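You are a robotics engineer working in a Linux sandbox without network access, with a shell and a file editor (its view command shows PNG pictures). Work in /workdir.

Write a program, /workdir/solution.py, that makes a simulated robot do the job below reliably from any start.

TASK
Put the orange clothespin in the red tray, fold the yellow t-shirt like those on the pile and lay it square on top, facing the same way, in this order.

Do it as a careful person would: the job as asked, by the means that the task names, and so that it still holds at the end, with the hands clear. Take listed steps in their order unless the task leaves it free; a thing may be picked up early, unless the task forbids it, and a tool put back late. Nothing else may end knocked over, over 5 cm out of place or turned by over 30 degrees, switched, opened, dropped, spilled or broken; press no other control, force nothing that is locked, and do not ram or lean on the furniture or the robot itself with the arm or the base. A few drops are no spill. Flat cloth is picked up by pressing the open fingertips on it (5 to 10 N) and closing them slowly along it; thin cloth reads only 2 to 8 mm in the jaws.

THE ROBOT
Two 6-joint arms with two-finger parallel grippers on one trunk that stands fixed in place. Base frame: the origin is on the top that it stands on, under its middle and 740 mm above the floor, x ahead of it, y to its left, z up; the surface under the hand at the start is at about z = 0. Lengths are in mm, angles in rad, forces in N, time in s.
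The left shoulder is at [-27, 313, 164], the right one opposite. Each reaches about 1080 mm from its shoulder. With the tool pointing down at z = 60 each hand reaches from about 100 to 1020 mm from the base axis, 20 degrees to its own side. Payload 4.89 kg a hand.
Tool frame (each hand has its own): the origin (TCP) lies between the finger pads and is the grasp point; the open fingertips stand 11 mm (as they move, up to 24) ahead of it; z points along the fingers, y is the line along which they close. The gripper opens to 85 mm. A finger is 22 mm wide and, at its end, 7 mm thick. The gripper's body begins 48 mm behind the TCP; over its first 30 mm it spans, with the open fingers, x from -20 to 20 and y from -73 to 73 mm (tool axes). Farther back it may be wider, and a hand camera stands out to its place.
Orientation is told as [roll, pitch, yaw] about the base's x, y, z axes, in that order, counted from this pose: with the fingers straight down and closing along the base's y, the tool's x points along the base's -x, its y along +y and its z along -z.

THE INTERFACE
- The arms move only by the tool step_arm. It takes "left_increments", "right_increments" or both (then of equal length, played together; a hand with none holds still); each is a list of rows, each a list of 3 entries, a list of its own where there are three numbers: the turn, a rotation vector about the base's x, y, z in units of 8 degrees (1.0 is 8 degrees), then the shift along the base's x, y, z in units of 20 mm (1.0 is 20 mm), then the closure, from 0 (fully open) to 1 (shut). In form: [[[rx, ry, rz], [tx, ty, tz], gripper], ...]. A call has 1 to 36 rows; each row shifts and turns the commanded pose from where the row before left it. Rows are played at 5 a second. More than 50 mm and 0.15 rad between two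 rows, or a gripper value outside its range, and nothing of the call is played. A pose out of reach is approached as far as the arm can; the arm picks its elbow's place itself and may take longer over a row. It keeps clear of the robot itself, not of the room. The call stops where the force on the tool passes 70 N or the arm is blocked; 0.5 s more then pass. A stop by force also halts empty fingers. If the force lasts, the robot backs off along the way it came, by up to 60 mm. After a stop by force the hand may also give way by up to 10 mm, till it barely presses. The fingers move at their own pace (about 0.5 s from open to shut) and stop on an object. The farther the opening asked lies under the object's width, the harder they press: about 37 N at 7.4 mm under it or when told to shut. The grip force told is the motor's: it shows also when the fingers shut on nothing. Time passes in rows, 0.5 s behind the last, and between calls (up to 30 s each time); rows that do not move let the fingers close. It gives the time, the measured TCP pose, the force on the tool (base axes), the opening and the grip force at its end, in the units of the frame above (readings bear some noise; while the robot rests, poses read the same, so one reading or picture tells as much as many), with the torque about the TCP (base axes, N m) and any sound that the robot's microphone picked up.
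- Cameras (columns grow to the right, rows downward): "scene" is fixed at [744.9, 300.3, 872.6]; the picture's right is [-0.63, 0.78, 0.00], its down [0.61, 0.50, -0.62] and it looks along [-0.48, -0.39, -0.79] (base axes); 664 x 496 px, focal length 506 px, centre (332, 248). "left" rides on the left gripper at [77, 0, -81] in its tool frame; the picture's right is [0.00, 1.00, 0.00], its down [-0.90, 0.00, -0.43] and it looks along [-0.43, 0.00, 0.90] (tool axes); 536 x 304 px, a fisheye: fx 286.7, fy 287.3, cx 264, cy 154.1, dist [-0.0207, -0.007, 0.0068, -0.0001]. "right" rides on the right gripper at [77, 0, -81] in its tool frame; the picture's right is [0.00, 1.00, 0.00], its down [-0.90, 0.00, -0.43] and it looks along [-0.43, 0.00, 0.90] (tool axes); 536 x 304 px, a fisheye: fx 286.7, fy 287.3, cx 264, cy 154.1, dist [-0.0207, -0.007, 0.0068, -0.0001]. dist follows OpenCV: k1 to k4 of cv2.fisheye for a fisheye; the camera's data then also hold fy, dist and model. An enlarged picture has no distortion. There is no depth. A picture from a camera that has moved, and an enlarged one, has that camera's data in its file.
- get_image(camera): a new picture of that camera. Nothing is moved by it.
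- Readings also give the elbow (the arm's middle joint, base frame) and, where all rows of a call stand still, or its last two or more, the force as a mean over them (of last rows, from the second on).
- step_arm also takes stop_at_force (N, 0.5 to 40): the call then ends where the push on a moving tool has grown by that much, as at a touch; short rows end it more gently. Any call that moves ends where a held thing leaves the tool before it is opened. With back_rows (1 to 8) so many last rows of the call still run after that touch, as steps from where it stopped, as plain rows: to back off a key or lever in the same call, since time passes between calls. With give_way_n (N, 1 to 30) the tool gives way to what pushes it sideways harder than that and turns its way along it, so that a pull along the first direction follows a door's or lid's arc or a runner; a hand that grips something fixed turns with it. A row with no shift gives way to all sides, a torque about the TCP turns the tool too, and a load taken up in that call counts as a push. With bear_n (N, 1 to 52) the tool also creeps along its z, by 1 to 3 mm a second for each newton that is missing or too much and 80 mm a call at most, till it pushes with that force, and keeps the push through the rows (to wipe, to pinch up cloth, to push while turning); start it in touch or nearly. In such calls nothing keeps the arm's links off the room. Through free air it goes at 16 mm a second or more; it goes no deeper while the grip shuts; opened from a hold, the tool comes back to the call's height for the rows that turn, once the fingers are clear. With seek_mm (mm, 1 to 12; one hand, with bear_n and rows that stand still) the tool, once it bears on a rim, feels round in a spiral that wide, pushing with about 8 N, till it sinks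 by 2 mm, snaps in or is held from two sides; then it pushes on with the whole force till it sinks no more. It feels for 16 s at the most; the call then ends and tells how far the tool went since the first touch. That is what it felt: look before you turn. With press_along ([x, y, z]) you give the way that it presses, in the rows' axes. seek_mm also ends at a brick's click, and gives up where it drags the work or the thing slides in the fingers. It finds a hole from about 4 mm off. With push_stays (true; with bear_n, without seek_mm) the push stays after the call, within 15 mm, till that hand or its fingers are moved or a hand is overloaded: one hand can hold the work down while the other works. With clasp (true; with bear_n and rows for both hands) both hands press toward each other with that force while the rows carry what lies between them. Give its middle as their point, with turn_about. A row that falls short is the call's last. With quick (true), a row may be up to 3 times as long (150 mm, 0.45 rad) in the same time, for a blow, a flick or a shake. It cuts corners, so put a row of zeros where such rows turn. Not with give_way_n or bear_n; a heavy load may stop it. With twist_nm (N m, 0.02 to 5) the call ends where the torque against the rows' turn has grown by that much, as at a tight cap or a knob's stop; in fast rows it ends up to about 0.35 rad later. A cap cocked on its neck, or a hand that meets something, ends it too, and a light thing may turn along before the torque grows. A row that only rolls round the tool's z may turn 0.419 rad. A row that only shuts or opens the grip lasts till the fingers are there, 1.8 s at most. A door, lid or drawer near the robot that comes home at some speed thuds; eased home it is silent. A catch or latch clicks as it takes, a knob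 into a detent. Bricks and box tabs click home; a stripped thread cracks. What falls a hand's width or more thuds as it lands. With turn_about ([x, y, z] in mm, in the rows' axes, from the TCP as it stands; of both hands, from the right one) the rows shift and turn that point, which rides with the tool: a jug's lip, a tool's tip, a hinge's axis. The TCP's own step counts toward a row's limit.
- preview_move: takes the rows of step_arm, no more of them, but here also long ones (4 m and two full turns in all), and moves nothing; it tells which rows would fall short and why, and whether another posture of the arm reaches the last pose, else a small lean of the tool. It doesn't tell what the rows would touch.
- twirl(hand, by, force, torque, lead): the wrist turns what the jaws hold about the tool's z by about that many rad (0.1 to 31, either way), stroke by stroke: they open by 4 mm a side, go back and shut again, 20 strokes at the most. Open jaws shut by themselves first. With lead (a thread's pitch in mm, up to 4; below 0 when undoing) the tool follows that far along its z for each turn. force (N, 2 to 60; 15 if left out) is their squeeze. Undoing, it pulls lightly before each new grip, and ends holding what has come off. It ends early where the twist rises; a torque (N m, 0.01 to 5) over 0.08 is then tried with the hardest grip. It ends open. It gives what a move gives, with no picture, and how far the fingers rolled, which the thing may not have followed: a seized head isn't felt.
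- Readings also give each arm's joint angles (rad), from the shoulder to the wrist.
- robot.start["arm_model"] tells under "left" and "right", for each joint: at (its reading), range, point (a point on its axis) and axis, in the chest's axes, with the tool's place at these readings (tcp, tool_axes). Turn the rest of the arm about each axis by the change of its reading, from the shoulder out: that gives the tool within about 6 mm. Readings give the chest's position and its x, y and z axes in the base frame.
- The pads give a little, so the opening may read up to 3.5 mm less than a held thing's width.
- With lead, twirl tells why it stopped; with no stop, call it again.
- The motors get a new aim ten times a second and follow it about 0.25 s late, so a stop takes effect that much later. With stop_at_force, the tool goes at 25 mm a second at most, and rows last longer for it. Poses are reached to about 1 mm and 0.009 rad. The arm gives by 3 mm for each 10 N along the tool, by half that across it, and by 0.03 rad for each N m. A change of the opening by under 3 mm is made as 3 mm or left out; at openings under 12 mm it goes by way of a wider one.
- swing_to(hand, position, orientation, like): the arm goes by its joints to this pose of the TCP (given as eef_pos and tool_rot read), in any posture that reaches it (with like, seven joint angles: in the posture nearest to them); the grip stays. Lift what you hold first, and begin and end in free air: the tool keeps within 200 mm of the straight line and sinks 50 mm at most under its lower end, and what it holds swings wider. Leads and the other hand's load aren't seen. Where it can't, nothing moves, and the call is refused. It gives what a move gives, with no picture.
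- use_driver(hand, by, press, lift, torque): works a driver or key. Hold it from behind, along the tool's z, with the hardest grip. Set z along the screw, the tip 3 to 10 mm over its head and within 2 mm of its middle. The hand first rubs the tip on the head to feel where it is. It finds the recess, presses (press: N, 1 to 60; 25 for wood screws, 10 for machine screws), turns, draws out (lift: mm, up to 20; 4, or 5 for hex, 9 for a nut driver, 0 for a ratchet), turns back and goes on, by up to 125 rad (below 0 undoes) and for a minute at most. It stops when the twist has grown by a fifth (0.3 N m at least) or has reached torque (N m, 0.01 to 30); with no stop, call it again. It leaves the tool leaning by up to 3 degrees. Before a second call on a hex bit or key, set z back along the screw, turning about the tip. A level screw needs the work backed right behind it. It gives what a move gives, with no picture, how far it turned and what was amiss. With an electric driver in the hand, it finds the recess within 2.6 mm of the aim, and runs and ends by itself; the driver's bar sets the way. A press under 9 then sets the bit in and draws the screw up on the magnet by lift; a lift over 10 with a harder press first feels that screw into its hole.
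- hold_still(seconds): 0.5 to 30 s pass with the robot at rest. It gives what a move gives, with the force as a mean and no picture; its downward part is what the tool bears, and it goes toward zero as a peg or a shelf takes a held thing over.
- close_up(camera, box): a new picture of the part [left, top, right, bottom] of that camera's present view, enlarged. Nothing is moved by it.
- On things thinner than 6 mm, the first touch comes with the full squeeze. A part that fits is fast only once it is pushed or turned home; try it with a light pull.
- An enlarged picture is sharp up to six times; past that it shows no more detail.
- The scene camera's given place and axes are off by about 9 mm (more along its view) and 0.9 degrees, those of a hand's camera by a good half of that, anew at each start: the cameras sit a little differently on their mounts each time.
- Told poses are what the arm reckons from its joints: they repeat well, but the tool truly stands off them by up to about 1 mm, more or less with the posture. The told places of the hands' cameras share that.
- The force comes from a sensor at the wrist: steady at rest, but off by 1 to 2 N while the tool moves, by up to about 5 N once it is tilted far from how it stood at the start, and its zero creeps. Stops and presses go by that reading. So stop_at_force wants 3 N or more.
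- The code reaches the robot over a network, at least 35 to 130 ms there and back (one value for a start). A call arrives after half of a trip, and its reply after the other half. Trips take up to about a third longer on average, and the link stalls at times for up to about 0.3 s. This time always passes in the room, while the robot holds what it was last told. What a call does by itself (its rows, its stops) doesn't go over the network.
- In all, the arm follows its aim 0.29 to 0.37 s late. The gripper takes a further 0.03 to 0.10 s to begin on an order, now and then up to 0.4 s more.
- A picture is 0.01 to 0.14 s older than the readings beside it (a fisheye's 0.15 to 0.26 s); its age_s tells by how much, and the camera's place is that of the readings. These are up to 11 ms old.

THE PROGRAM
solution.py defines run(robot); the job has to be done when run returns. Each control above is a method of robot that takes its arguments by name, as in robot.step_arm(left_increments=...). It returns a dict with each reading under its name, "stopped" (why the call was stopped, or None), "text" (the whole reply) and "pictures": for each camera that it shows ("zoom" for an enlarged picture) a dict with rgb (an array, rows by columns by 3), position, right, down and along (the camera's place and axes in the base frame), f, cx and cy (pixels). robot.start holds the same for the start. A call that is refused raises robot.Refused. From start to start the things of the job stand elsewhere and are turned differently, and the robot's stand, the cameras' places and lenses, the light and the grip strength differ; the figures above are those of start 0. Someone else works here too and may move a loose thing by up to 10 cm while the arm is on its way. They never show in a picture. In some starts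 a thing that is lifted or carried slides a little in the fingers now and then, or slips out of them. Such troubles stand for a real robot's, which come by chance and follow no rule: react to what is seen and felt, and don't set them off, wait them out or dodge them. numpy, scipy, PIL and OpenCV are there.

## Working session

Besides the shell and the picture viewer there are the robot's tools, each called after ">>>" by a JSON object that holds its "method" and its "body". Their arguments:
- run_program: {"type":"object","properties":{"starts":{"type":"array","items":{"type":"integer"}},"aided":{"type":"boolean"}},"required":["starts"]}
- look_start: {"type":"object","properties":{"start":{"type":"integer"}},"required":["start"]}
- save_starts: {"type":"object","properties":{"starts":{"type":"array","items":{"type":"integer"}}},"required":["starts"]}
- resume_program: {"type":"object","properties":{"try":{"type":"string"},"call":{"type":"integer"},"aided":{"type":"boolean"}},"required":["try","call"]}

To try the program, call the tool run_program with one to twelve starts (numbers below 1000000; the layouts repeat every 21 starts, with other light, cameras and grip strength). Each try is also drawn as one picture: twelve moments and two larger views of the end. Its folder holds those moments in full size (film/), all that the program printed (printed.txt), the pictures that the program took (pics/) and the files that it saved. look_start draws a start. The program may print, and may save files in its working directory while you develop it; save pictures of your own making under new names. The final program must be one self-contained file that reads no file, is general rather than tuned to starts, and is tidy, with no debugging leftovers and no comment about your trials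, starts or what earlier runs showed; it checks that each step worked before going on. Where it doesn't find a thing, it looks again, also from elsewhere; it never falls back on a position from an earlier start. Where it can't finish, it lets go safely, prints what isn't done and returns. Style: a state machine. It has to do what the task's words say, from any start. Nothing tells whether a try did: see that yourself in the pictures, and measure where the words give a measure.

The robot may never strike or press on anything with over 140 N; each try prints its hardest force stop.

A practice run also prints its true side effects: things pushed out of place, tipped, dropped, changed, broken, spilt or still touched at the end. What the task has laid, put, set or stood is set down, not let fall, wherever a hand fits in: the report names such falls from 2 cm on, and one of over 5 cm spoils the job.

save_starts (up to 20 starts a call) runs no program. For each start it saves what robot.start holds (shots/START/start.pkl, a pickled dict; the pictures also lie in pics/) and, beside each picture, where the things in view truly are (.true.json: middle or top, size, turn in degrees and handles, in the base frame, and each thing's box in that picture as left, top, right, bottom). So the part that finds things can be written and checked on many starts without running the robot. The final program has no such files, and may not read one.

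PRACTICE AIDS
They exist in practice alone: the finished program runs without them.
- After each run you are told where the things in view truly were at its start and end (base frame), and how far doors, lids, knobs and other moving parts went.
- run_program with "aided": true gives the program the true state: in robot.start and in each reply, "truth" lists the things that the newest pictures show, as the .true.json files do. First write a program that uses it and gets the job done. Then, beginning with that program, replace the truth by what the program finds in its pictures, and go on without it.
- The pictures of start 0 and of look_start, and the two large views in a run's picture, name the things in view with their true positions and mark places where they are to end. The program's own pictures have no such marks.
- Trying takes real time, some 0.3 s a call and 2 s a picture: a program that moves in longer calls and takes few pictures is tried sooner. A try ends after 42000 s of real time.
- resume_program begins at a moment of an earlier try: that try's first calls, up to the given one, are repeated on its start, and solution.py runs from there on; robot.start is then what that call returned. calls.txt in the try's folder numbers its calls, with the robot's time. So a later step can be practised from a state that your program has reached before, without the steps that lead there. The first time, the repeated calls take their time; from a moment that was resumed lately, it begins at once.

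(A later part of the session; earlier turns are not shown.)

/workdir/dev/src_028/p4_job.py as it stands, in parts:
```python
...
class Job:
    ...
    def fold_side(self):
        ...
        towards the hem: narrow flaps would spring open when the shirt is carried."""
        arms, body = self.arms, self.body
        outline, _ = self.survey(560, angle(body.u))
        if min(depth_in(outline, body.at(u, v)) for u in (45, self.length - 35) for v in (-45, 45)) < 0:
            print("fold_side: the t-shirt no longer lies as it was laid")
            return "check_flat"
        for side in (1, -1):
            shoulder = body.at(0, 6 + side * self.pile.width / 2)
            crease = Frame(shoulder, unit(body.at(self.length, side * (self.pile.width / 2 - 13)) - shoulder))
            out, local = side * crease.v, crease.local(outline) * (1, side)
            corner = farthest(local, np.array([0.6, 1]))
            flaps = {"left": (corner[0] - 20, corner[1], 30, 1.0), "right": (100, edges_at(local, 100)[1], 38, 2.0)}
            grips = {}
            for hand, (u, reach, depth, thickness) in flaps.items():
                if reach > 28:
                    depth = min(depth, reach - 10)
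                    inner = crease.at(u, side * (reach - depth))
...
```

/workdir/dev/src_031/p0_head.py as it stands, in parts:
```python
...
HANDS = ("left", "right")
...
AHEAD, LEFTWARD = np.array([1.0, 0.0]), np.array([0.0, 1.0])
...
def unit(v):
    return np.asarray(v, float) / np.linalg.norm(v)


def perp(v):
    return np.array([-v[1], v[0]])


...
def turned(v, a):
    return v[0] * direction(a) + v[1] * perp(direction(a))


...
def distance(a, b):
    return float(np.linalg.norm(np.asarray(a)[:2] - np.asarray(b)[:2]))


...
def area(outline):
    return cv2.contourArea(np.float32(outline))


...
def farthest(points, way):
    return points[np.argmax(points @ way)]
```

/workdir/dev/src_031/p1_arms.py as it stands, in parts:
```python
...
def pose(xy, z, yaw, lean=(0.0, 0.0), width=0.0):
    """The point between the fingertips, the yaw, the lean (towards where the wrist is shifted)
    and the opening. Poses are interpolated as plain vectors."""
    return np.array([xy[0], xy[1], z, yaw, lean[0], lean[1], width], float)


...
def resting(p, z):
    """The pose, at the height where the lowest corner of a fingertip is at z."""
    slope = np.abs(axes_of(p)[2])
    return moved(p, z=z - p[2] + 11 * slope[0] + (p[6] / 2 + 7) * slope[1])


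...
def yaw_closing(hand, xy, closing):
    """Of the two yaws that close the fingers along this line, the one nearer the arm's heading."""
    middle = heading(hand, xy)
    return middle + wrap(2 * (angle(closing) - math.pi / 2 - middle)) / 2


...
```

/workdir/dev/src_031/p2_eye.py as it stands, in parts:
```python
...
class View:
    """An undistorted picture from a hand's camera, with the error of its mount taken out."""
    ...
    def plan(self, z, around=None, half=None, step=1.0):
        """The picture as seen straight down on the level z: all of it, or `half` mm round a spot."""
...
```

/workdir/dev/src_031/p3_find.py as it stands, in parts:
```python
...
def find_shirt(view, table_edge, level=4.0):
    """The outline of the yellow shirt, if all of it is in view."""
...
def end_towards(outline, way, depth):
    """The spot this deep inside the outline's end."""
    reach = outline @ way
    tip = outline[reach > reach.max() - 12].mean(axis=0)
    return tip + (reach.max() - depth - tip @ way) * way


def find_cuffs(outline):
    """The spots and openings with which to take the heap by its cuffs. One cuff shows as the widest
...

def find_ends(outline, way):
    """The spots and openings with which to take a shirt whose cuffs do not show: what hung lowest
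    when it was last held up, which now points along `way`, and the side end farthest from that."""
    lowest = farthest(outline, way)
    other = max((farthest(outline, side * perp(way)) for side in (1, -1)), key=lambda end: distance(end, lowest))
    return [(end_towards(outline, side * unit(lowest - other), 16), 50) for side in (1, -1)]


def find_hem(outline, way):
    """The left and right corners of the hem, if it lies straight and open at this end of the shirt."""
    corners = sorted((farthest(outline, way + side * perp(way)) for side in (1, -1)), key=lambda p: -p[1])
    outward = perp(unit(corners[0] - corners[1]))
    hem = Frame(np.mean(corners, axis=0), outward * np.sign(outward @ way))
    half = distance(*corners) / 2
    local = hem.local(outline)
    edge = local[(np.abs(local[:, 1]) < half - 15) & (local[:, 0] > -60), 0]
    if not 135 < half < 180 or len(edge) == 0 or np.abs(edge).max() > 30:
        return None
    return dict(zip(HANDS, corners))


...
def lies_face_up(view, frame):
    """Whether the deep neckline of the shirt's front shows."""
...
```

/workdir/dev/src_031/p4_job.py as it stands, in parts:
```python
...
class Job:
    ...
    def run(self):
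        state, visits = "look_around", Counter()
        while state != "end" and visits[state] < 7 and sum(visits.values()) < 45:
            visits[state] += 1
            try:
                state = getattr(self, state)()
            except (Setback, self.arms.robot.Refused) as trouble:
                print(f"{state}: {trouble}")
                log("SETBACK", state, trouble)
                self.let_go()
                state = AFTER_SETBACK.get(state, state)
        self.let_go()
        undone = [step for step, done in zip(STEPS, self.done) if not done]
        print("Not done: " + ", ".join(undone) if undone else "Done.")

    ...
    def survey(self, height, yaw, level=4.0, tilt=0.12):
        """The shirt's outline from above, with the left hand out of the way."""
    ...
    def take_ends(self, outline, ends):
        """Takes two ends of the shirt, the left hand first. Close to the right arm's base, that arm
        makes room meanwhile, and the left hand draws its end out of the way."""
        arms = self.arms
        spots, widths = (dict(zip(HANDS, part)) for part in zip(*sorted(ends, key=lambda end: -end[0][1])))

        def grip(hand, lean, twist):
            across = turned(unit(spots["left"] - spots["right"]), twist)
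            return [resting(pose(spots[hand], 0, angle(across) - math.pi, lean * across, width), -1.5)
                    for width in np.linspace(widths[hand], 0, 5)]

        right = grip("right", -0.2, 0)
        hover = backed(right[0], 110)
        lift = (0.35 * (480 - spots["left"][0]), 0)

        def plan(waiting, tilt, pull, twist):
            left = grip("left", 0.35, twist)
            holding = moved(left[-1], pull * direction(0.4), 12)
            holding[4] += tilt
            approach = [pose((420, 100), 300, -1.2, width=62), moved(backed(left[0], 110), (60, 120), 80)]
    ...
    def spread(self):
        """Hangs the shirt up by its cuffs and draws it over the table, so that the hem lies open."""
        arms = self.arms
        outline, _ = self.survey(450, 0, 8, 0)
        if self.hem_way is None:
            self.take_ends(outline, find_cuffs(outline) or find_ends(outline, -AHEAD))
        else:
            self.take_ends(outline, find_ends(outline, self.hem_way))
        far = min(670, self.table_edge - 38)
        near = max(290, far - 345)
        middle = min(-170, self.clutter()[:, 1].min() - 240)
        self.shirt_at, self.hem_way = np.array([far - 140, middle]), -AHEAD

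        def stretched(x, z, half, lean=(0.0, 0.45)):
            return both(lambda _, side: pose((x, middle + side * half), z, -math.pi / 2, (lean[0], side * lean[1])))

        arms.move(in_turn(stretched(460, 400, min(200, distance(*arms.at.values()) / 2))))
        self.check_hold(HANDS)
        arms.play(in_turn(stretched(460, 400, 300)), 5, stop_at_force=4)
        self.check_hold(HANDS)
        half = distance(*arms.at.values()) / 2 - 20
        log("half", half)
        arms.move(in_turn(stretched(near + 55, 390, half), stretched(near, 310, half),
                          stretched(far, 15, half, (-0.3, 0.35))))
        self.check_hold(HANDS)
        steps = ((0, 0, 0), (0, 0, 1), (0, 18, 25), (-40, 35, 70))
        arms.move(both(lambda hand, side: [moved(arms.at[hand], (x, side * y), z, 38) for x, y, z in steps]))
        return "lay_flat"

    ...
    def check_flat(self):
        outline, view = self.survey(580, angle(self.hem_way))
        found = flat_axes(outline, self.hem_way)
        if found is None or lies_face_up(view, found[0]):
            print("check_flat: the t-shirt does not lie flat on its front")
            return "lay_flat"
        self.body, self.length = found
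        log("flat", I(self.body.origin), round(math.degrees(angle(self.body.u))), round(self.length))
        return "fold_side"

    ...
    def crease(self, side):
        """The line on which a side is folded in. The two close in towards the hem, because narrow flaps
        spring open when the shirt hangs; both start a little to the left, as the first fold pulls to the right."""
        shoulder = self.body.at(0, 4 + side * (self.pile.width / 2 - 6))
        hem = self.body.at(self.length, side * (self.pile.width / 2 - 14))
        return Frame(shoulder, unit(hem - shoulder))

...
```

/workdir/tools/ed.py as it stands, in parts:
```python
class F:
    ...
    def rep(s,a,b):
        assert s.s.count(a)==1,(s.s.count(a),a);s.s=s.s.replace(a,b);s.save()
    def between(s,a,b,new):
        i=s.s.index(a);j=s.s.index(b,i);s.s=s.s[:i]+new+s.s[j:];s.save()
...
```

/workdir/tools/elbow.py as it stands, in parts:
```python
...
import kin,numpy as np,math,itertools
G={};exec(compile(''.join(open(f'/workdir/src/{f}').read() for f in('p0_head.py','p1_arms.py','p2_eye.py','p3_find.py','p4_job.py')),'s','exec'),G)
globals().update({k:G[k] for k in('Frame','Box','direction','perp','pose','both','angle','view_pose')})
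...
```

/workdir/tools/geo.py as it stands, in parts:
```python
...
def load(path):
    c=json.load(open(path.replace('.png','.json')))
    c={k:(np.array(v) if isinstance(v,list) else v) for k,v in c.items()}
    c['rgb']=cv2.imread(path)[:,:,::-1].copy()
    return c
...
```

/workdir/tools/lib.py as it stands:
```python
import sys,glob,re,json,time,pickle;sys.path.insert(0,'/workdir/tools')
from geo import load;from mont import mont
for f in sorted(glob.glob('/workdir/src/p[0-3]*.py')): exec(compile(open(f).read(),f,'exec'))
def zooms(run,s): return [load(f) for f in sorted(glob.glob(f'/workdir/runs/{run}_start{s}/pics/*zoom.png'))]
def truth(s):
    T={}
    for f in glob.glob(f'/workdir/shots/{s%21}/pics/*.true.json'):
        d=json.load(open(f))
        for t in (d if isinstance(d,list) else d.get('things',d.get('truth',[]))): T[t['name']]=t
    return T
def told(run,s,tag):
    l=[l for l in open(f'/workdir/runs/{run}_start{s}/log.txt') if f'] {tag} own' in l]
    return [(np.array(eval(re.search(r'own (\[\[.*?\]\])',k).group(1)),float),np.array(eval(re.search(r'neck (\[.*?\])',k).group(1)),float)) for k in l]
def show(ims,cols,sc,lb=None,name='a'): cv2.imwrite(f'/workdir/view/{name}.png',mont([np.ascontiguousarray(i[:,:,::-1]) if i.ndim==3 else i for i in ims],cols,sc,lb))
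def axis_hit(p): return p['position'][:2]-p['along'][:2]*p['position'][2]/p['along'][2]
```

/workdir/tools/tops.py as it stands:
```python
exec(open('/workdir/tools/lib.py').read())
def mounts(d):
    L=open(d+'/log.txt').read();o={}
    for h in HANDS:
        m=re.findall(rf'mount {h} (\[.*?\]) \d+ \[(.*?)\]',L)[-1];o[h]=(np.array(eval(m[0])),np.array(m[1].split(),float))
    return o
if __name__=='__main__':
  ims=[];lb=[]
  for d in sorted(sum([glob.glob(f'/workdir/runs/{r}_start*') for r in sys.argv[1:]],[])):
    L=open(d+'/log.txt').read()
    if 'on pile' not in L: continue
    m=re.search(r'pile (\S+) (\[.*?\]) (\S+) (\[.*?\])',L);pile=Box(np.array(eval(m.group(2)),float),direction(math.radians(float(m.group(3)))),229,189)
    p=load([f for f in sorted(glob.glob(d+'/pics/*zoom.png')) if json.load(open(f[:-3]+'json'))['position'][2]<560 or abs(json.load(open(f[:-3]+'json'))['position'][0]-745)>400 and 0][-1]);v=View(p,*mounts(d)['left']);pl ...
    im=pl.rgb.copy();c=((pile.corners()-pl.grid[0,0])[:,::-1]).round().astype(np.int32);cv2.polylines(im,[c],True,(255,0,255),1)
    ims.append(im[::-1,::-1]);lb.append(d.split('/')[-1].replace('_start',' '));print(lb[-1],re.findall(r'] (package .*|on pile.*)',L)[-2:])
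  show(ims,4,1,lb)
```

```bash
cd /workdir; rm -f view/a.png && python3 tools/tops.py 031 >/dev/null; python3 tools/prof.py 031; grep -h -E "FAULT|SETBACK" runs/031_start*/log.txt | cut -c1-150; grep -E "STATE|half|cuffs|flat" runs/031_start289/log.txt | cut -c1-150
```

```text
run 031 clean 5
   strip u30,70,120,170,220,300,400 width [149. 164. 160. 157. 156. 152. 143.] sd [5. 5. 4. 3. 3. 3. 4.] mid [-0.  2.  1. -1. -1. -3. -3.]
   pack width [146. 163. 162. 159. 159.] sd [4. 4. 4. 4. 3.] mid [-2.  1.  1.  0. -1.]
   pile u85..-95 width [179. 187. 188. 181. 176. 166. 154.] sd [7. 6. 6. 7. 7. 7. 7.] mid [-2. -1. -2. -1. -0. -1. -3.]
   len wid fill out collar umin umax vmin vmax [ 236.  191.   85.    7.   -3. -117.  119.  -97.   94.] [5. 5. 1. 2. 6. 5. 6. 7. 4.] out [ 8.  4.  9.  7. 10.] wid [182. 191. 196. 195. 192.] ['273', '277', '279', '288', '292']
run 031 fault 4
   strip u30,70,120,170,220,300,400 width [149. 166. 167. 163. 161. 157. 148.] sd [1. 2. 2. 4. 3. 4. 5.] mid [-1.  1.  3.  1. -0.  1. -1.]
   pack width [150. 171. 172. 168. 167.] sd [3. 9. 7. 4. 5.] mid [-1.  4.  3.  3.  2.]
   pile u85..-95 width [181. 194. 192. 188. 183. 177. 166.] sd [4. 6. 2. 3. 1. 2. 2.] mid [-4.  1.  1.  2.  2.  2. -1.]
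   len wid fill out collar umin umax vmin vmax [ 234.  197.   87.    7.   -5. -115.  119.  -98.   99.] [ 5.  5.  1.  2. 12.  2.  4.  5.  4.] out [ 5.  5.  6. 11.] wid [192. 195. 195. 206.] ['281', '282', '283', '284']
[89] FAULT place_pin left 0.0
[89] SETBACK place_pin a move was cut short (the held thing left the tool)
[751] FAULT spread right 0.0
[787] SETBACK spread the right hand holds no cloth
[5412] SETBACK spread the t-shirt is not where it was
[1545] FAULT lay_flat left 0.0
[1545] SETBACK lay_flat a move was cut short (the held thing left the tool)
[6030] SETBACK spread the t-shirt is not where it was
[6248] SETBACK spread the t-shirt is not where it was
[1892] FAULT fold_side right 0.0
[2079] FAULT fold_side left 0.0
[2079] SETBACK fold_side a move was cut short (the held thing left the tool)
[2299] FAULT fold_in_half right 0.0
[2299] SETBACK fold_in_half a move was cut short (the held thing left the tool)
[3183] FAULT pick_up left 0.0
[3183] SETBACK pick_up a move was cut short (the held thing left the tool)
[779] FAULT spread right 0.0
[779] SETBACK spread a move was cut short (the held thing left the tool)
[5128] SETBACK spread no posture reaches there
[5145] SETBACK spread no posture reaches there
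[93] STATE spread 54
[100] cuffs [[433, -334], [452, -529]] choice 0
[974] STATE spread 93
[982] cuffs [[389, -408], [563, -498]] choice 1
[1746] half 128.16820348607274
[1942] STATE lay_flat 129
[1948] STATE spread 134
[1953] cuffs [[666, -47], [560, -277]] choice 0
[3048] half 168.87787156994912
[3256] STATE lay_flat 180
[3263] STATE spread 184
[3268] cuffs [[505, -4], [665, -308]] choice 0
[3942] half 182.07566480645374
[4068] STATE lay_flat 222
[4075] STATE spread 226
[4081] cuffs [[372, -167], [665, -379]] choice 0
[4717] half 200.07548709715385
[4810] STATE lay_flat 272
[5093] STATE check_flat 294
[5105] STATE lay_flat 299
[5110] STATE spread 302
[5129] STATE spread 310
```

View /workdir/view/a.png

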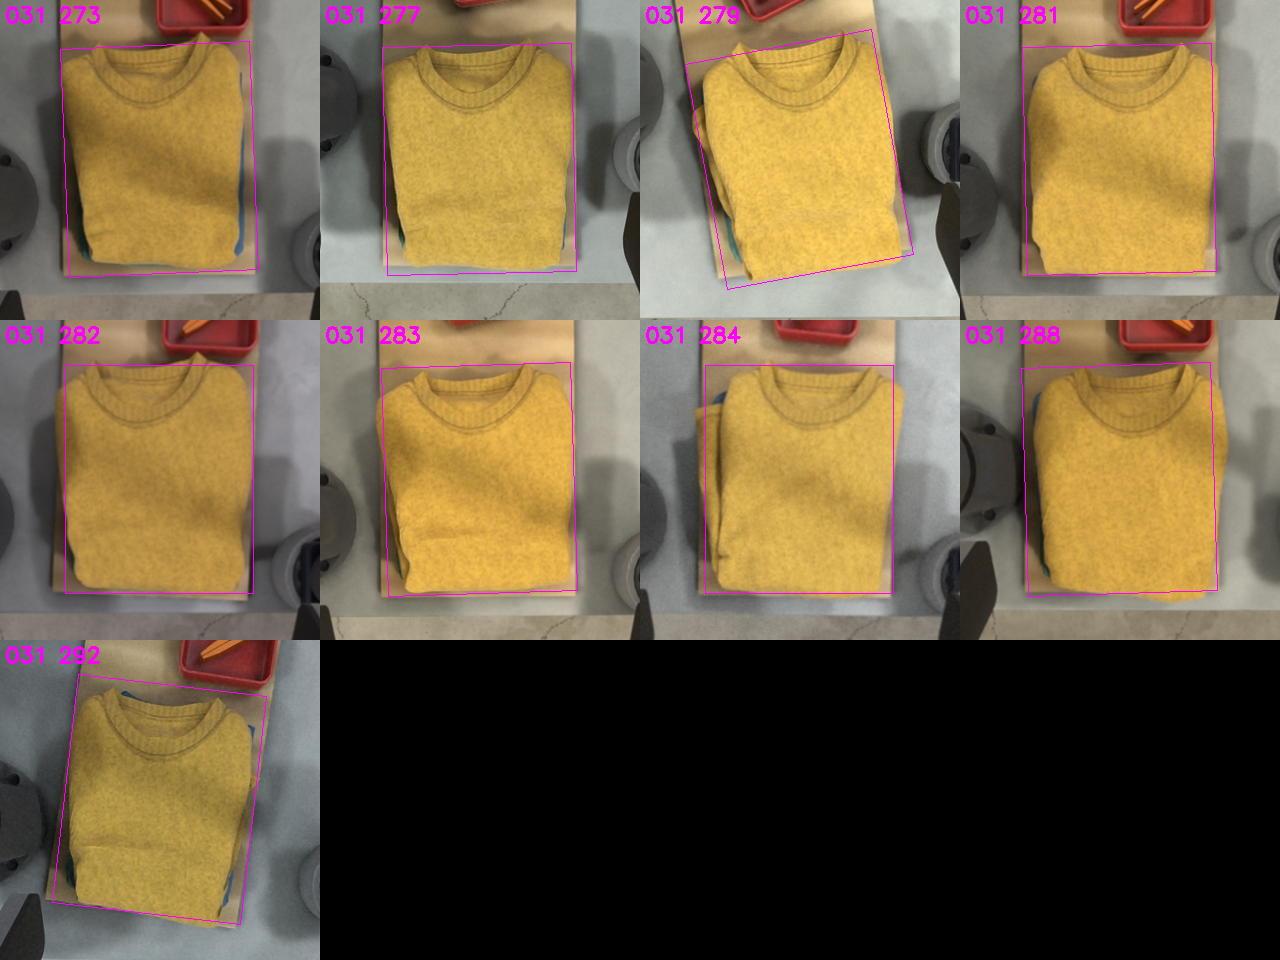

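```bash
cd /workdir && cat > tools/seq.py <<'E'
exec(open('/workdir/tools/lib.py').read())
from tops import mounts
run=sys.argv[1];ims=[];lb=[]
for s in sys.argv[2:]:
    d=f'/workdir/runs/{run}_start{s}';M=mounts(d);row=[]
    fs=sorted(glob.glob(d+'/pics/*zoom.png'));J=[json.load(open(f.replace('.png','.json'))) for f in fs]
    last=None
    for f,j in list(zip(fs,J))[12:]:
        if min(abs(j['position'][2]-h) for h in (450,560,580))<4 and j['position'][1]<50 and j['along'][2]<-0.95:
            v=View(load(f),*M['right']);o=find_shirt(v,900,4)
            if o is None: continue
            key=np.r_[o.mean(0),area(o)/1000]
            if last is not None and np.abs(key-last).max()<4: continue
            last=key
            pl=v.plan(4,np.array([490.,-220]),400,2.6);row.append((pl.rgb[::-1,::-1],s+' '+f.split('/')[-1][:3]))
    row=row[1:]
    while len(row)%5: row.append((row[0][0]*0,''))
    ims+=[r[0] for r in row];lb+=[r[1] for r in row]
show(ims,5,1,lb)
E
rm -f view/a.png; python3 tools/seq.py 031 274 276 289; for s in 274 276; do grep -E "half|cuffs" runs/031_start$s/log.txt | cut -c1-100; done
```

```text
[109] cuffs [[420, -422], [529, -585]] choice 0
[1465] cuffs [[502, -24], [393, -156]] choice 0
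[2470] half 112.61799533467942
[2741] cuffs [[525, -117], [687, -318]] choice 0
[3839] half 147.04869850666375
[4006] cuffs [[669, -20], [428, -211]] choice 0
[4647] half 175.07280036860146
[4754] cuffs [[440, -22], [693, -335]] choice 0
[5289] half 222.87247400083012
[5403] cuffs [[670, 55], [501, -302]] choice 0
[5424] cuffs [[674, 53], [502, -303]] choice 0
[5866] half 201.3831340738828
[108] cuffs [[413, -396], [514, -563]] choice 0
[1065] half 218.7228510159369
[2137] cuffs [[271, -291], [385, -416]] choice 1
[3784] half 166.7394723928163
[3999] cuffs [[682, -8], [500, -208]] choice 0
[4707] half 158.73570759370926
[4827] cuffs [[705, -6], [431, -231]] choice 0
[5219] half 185.63676367946638
[5332] cuffs [[485, -83], [675, -361]] choice 0
[5874] half 190.86832773238882
[5966] cuffs [[530, 67], [671, -287]] choice 0
[6079] cuffs [[531, 74], [634, -303]] choice 0
```

View /workdir/view/a.png

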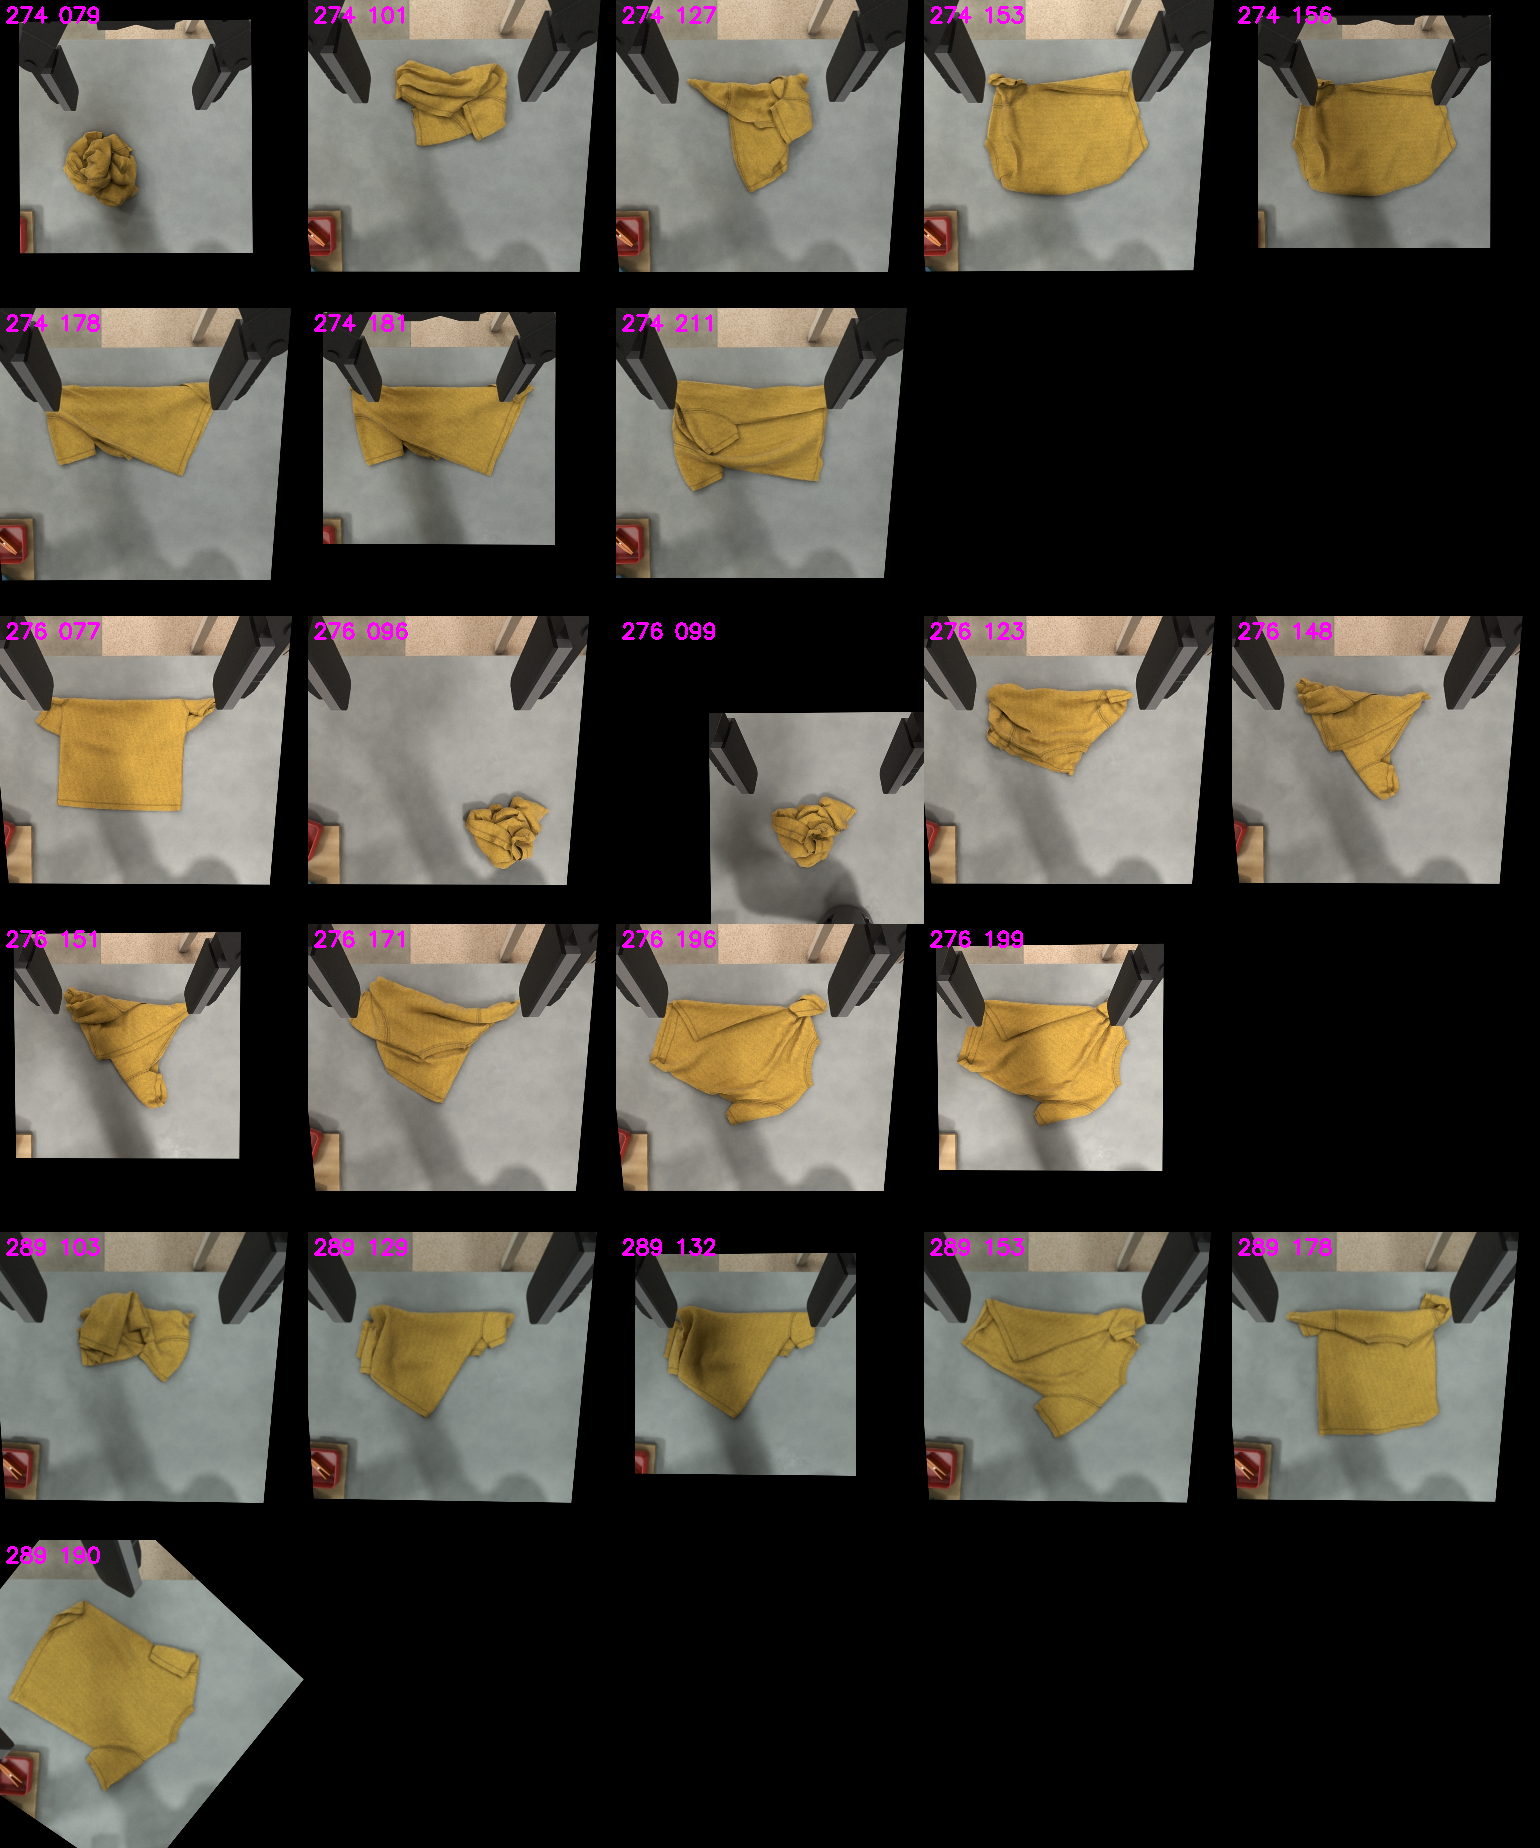

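```bash
cd /workdir && python3 - <<'E'
exec(open('/workdir/tools/ed.py').read())
f=F('p3_find.py')
f.between('def find_ends(','def find_hem(','''def find_ends(outline, way):
    """The spots and openings with which to take a shirt whose cuffs do not show: what hung lowest when it
    was last held up, which now points along `way`, and the opposite corner that is farther from it.
    Done over again, this leads to a diagonal and from there to the cuffs."""
    lowest = farthest(outline, way)
    other = max((farthest(outline, side * perp(way) - 0.6 * way) for side in (1, -1)),
                key=lambda corner: distance(corner, lowest))
    middle = outline.mean(axis=0)
    return [(end_towards(outline[np.linalg.norm(outline - corner, axis=1) < 40], unit(corner - middle), 16), 50)
            for corner in (lowest, other)]


''')
f=F('p4_job.py')
f.rep('4 + side * (self.pile.width / 2 - 6))','4 + side * (self.pile.width / 2 - 5))')
f.rep('side * (self.pile.width / 2 - 14))','side * (self.pile.width / 2 - 13))')
f.rep('visits[state] < 7 and sum(visits.values()) < 45','visits[state] < 12 and sum(visits.values()) < 55')
f.between('''        spots, widths = (dict(zip(HANDS''','''        right = grip("right", -0.2, 0)''','''        ends = sorted(ends, key=lambda end: -end[0] @ (0.3, 1))
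        spots, widths = (dict(zip(HANDS, part)) for part in zip(*ends))
        crowded = np.clip((440 - distance(*spots.values())) / 200, 0, 1)

        def grip(hand, lean, twist):
            across = turned(unit(spots["left"] - spots["right"]), twist)
            yaw = yaw_closing(hand, spots[hand], across)
            return [resting(pose(spots[hand], 0, yaw, crowded * lean * across, width), -1.5)
                    for width in np.linspace(widths[hand], 0, 5)]

''')
f.between('''        """Hangs the shirt up by its cuffs and draws''','''        far = min(670''','''        """Hangs the shirt up by its cuffs and draws it over the table, so that the hem lies open."""
        arms = self.arms
        if self.hem_way is None:
            outline, _ = self.survey(450, 0, 8, 0)
            self.take_ends(outline, find_cuffs(outline) or find_ends(outline, -AHEAD))
        else:
            self.shirt_at = self.shirt_at + 60 * AHEAD  # or the fingers hide its far corners
            outline, _ = self.survey(560, 0)
            self.take_ends(outline, find_ends(outline, self.hem_way))
''')
f.between('''        if found is None or lies_face_up(view, found[0]):''','''        self.body, self.length = found''','''        if found is None:
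            print("check_flat: the t-shirt does not lie flat")
            return "lay_flat"
        if lies_face_up(view, found[0]):
            print("check_flat: the t-shirt lies face up")
            self.hem_way = turned(self.hem_way, -0.35)  # starting from this hem corner, the cuffs change hands
            return "spread"
''')
E
sed -n '/def take_ends/,/def check_flat/p' src/p4_job.py; tools/build.sh; TH=15 python3 tools/dry.py 0 20 6 4
```

```text
    def take_ends(self, outline, ends):
        """Takes two ends of the shirt, the left hand first. Close to the right arm's base, that arm
        makes room meanwhile, and the left hand draws its end out of the way."""
        arms = self.arms
        ends = sorted(ends, key=lambda end: -end[0] @ (0.3, 1))
        spots, widths = (dict(zip(HANDS, part)) for part in zip(*ends))
        crowded = np.clip((440 - distance(*spots.values())) / 200, 0, 1)

        def grip(hand, lean, twist):
            across = turned(unit(spots["left"] - spots["right"]), twist)
            yaw = yaw_closing(hand, spots[hand], across)
            return [resting(pose(spots[hand], 0, yaw, crowded * lean * across, width), -1.5)
                    for width in np.linspace(widths[hand], 0, 5)]

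        right = grip("right", -0.2, 0)
        hover = backed(right[0], 110)
        lift = (0.35 * (480 - spots["left"][0]), 0)

        def plan(waiting, tilt, pull, twist):
            left = grip("left", 0.35, twist)
            holding = moved(left[-1], pull * direction(0.4), 12)
            holding[4] += tilt
            approach = [pose((420, 100), 300, -1.2, width=62), moved(backed(left[0], 110), (60, 120), 80)]
            overhead = moved(hover, z=waiting[2] - hover[2])
            return {"left": approach + [backed(left[0], 110), left[0]] + [holding] * 3 + [moved(holding, lift, 48)],
                    "right": [waiting] * 5 + [overhead, right[0], moved(right[-1], lift, 60)]}

        ways = [(hover, 0, 0, 0)] + [(parked, 0.45, pull, twist) for twist in (0, -0.45)
                                     for parked in PARKED for pull in (0, 35, 70, 105)]
        plans = [plan(*way) for way in ways]
        paths = arms.first_in_reach(plans)
        twist = next(way[-1] for way, candidate in zip(ways, plans) if candidate is paths)
        log("cuffs", I(list(spots.values())), "choice", [p is paths for p in plans].index(True))
        arms.travel({hand: path[:3] for hand, path in paths.items()})
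        self.pinch({"left": grip("left", 0.35, twist)}, outline, 12, follow=False)
        arms.move({hand: path[4:6] for hand, path in paths.items()})
        self.pinch({"right": right}, outline, 12, follow=False)
        arms.move({hand: path[-1:] for hand, path in paths.items()})

    def spread(self):
        """Hangs the shirt up by its cuffs and draws it over the table, so that the hem lies open."""
        arms = self.arms
        if self.hem_way is None:
            outline, _ = self.survey(450, 0, 8, 0)
            self.take_ends(outline, find_cuffs(outline) or find_ends(outline, -AHEAD))
        else:
            self.shirt_at = self.shirt_at + 60 * AHEAD  # or the fingers hide its far corners
            outline, _ = self.survey(560, 0)
            self.take_ends(outline, find_ends(outline, self.hem_way))
        far = min(670, self.table_edge - 38)
        near = max(290, far - 345)
        middle = min(-170, self.clutter()[:, 1].min() - 240)
        self.shirt_at, self.hem_way = np.array([far - 140, middle]), -AHEAD

        def stretched(x, z, half, lean=(0.0, 0.45)):
            return both(lambda _, side: pose((x, middle + side * half), z, -math.pi / 2, (lean[0], side * lean[1])))

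        arms.move(in_turn(stretched(460, 400, min(200, distance(*arms.at.values()) / 2))))
        self.check_hold(HANDS)
        arms.play(in_turn(stretched(460, 400, 300)), 5, stop_at_force=4)
        self.check_hold(HANDS)
        half = distance(*arms.at.values()) / 2 - 20
        log("half", half)
        arms.move(in_turn(stretched(near + 55, 390, half), stretched(near, 310, half),
                          stretched(far, 15, half, (-0.3, 0.35))))
        self.check_hold(HANDS)
        steps = ((0, 0, 0), (0, 0, 1), (0, 18, 25), (-40, 35, 70))
        arms.move(both(lambda hand, side: [moved(arms.at[hand], (x, side * y), z, 38) for x, y, z in steps]))
        return "lay_flat"

    def lay_flat(self):
        """Hangs the shirt up by its hem and draws it out flat, its front to the table."""
        arms = self.arms
        outline, _ = self.survey(560, max(0.0, angle(self.hem_way * np.sign(self.hem_way[0]))))
        hem = find_hem(outline, self.hem_way)
        if hem is None:
            print("lay_flat: the hem does not lie open")
            return "spread"
        across = unit(hem["left"] - hem["right"])
        forward = -perp(across)
        outward = forward * np.sign(forward @ self.hem_way)
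        inner = both(lambda hand, side: hem[hand] - 23 * outward - side * 12 * across)
        self.pinch(both(lambda hand, _: pinch_path(inner[hand], outward, 38, angle(across) - math.pi, 1.0)), outline)
        held = Frame((arms.at["left"][:2] + arms.at["right"][:2]) / 2, forward)
        half = distance(*arms.at.values()) / 2 + 2
        place = place_to_fold(self.table_edge, self.clutter())
        log("place", I(place.origin), round(math.degrees(angle(place.u))), "hem", I(list(hem.values())))

        def stretched(frame, u, z, lean):
            yaw = angle(frame.u) - math.pi / 2
            return both(lambda _, side: pose(frame.at(u, side * half), z, yaw, lean * frame.u))

        hanging = Frame(np.array([330.0, min(-165.0, held.origin[1])]), forward)
        arms.move(in_turn(stretched(held, 0, 80, 0), stretched(hanging, 0, 465, 0.2)), 40)
        self.check_hold(HANDS)
        arms.move(in_turn(stretched(place, -105, 465, 0.5)), 25)
        way = ((-70, 415, 0.5), (383, 35, 0.2), (408, 13, 0.1))
        arms.move(in_turn(*[stretched(place, *station) for station in way]), 40)
        self.release(HANDS, 20 * place.u, 30)
        self.shirt_at, self.hem_way = place.at(215), place.u
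        return "check_flat"

    def check_flat(self):
0
     cuffs [[383, -381], [392, -576]] choice 0
     place [330, -280] 52 hem [[395, -10], [395, -330]]
   ['release:777', 'fold_in_half:1165', 'step:52'] {'rj6': (13, 3)}
   ['look_at_pile:830', 'pick_up:1179', 'step:52'] {'rj6': (13, 0)}
     leans [array([-0.45, -0.3 ]), array([0.25, 0.  ])]
20
     cuffs [[350, -443], [492, -577]] choice 1
     place [330, -270] 52 hem [[395, -10], [395, -330]]
     leans [array([-0.45, -0.3 ]), array([0.26, 0.  ])]
6
     cuffs [[206, -343], [294, -518]] choice 3
     place [250, -240] 56 hem [[325, -20], [325, -340]]
   ['release:777', 'fold_in_half:1165', 'step:52'] {'arms': (5, 'w3', 'upper', 2), 'rj6': (14, 3)}
   ['look_at_pile:830', 'pick_up:1179', 'step:52'] {'arms': (13, 'kn', 'link', 0), 'rj6': (14, 0)}
     leans [array([-0.45, -0.3 ]), array([0.62, 0.  ])]
   ['release:777', 'lay_on_pile:1222'] {'rpole': (6, 'cam', 3)}
   ['lay_on_pile:1224'] {'rpole': (7, 'cam', 0)}
   ['lay_on_pile:1225'] {'rpole': (8, 'cam', 0)}
   ['lay_on_pile:1227'] {'rpole': (8, 'cam', 0)}
   ['check_pile:1235', 'step:52'] {'rpole': (11, 'cam', 0)}
4
     cuffs [[270, -352], [326, -539]] choice 3
     place [310, -250] 60 hem [[375, -10], [375, -330]]
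   ['release:777', 'fold_in_half:1165', 'step:52'] {'rj6': (12, 3)}
   ['look_at_pile:830', 'pick_up:1179', 'step:52'] {'rj6': (12, 0)}
     leans [array([-0.45, -0.3 ]), array([ 0.62, -0.  ])]
```

```bash
cd /workdir && ls && wc -l src/*.py solution.py && cat tools/final.sh && cat dev/hook_fault.py
```

```text
dev
pics
runs
shots
solution.py
src
start0
tools
view
   114 src/p0_head.py
   183 src/p1_arms.py
   135 src/p2_eye.py
   218 src/p3_find.py
   595 src/p4_job.py
  1250 solution.py
  2495 total
#!/bin/bash
cd /workdir; cat src/p*.py | grep -vE '^\s*log\(' > solution.py; python3 -c "exec(open('solution.py').read())"; grep -nE '\blog\(|\bI\(' solution.py | grep -v 'np\.log'; awk 'length>120{print FILENAME": "FNR": "length}' solution.py; wc -l solution.py

import sys
LAYOUTS = {0: [288.0, 155.0, 425.0, -478.0], 1: [286.0, 151.0, 505.0, -483.0], 3: [318.0, 188.0, 496.0, -462.0], 8: [288.0, 155.0, 457.0, -446.0], 9: [282.0, 125.0, 496.0, -509.0], 10: [333.0, 203.0, 461.0, -454.0], 11: [309.0, 174.0, 493.0, -485.0], 16: [283.0, 139.0, 480.0, -428.0], 6: [198.0, 221.0, 284.0, -415.0], 15: [238.0, 181.0, 437.0, -390.0], 4: [218.0, 191.0, 334.0, -436.0], 19: [263.0, 141.0, 458.0, -550.0]}
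# layout: (state, source snippet of the call, which such call, hand, share of the rows, stop the call)
FAULTS = {
    0: ("place_pin", "[goal] * 3", 1, "left", 0.0, True),
    1: ("spread", "stretched(460, 400, min(", 1, "right", 0.9, False),
    3: ("lay_flat", "stretched(place, -105", 1, "left", 0.3, True),
    8: ("fold_side", "arc(arms.at[hand])", 1, "right", 0.3, False),
    9: ("fold_side", "arc(arms.at[hand])", 2, "left", 0.35, True),
    10: ("fold_in_half", "both(arc)", 1, "right", 0.2, True),
    11: ("pick_up", "self.holding(shirt, station)", 1, "left", 0.15, True),
    16: ("spread", "path[-1:]", 1, "right", 0.0, True),
}
class Faulty:
    def __init__(self, robot, fault): self.robot, self.fault, self.seen, self.t = robot, fault, 0, 0
    def __getattr__(self, name): return getattr(self.robot, name)
    def step_arm(self, **kw):
        if self.fault:
            state, lines, which, hand, share, stop = self.fault
            fr, chain = sys._getframe(1), []
            while fr: chain.append((fr.f_code.co_name, fr.f_lineno)); fr = fr.f_back
            if any(n == state for n, _ in chain) and any(l in lines for _, l in chain):
                self.seen += 1
                if self.seen == which:
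                    self.fault = None
                    keys = [k for k in kw if k.endswith("increments")]
                    k = int(share * len(kw[keys[0]]))
                    if k: self.robot.step_arm(**{**kw, **{n: kw[n][:k] for n in keys}})
                    reply = self.robot.step_arm(**{hand + "_increments": [[[0, 0, 0], [0, 0, z], g] for z, g in ((0, .65), (0, .65), (1.2, .65), (1.2, .65), (0, .65), (0, 1), (0, 1), (0, 1), (-2.4, 1))]})
                    log("FAULT", state, hand, reply[hand + "_grip_width"])
                    if stop: return {**reply, "stopped": "the held thing left the tool"}
                    return self.robot.step_arm(**{**kw, **{n: kw[n][k:] for n in keys}})
        reply = self.robot.step_arm(**kw)
        self.t = reply["t"]
        return reply
def run(robot):
    proxy = Faulty(robot, None)
    job = Job(proxy)
    def look_around(state=job.look_around):
        result = state()
        here = np.r_[job.tray.origin, job.shirt_at]
        layout = min(LAYOUTS, key=lambda s: np.linalg.norm((here - LAYOUTS[s]) * [3, 3, 1, 1]))
        fault = FAULTS.get(layout)
        proxy.fault = fault and (fault[0], LINES[fault[1]], *fault[2:])
        log("variant", "fault" if fault and layout else "clean")
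        log("layout", layout, fault)
        return result
    job.look_around = look_around
    for name in ("spread", "lay_flat", "check_flat", "fold_side", "fold_in_half", "pick_up"):
        def wrapped(state=getattr(job, name), name=name):
            log("STATE", name, round(proxy.t))
            return "end" if proxy.t > 380 and name in ("spread", "lay_flat") else state()
        setattr(job, name, wrapped)
    job.run()
```

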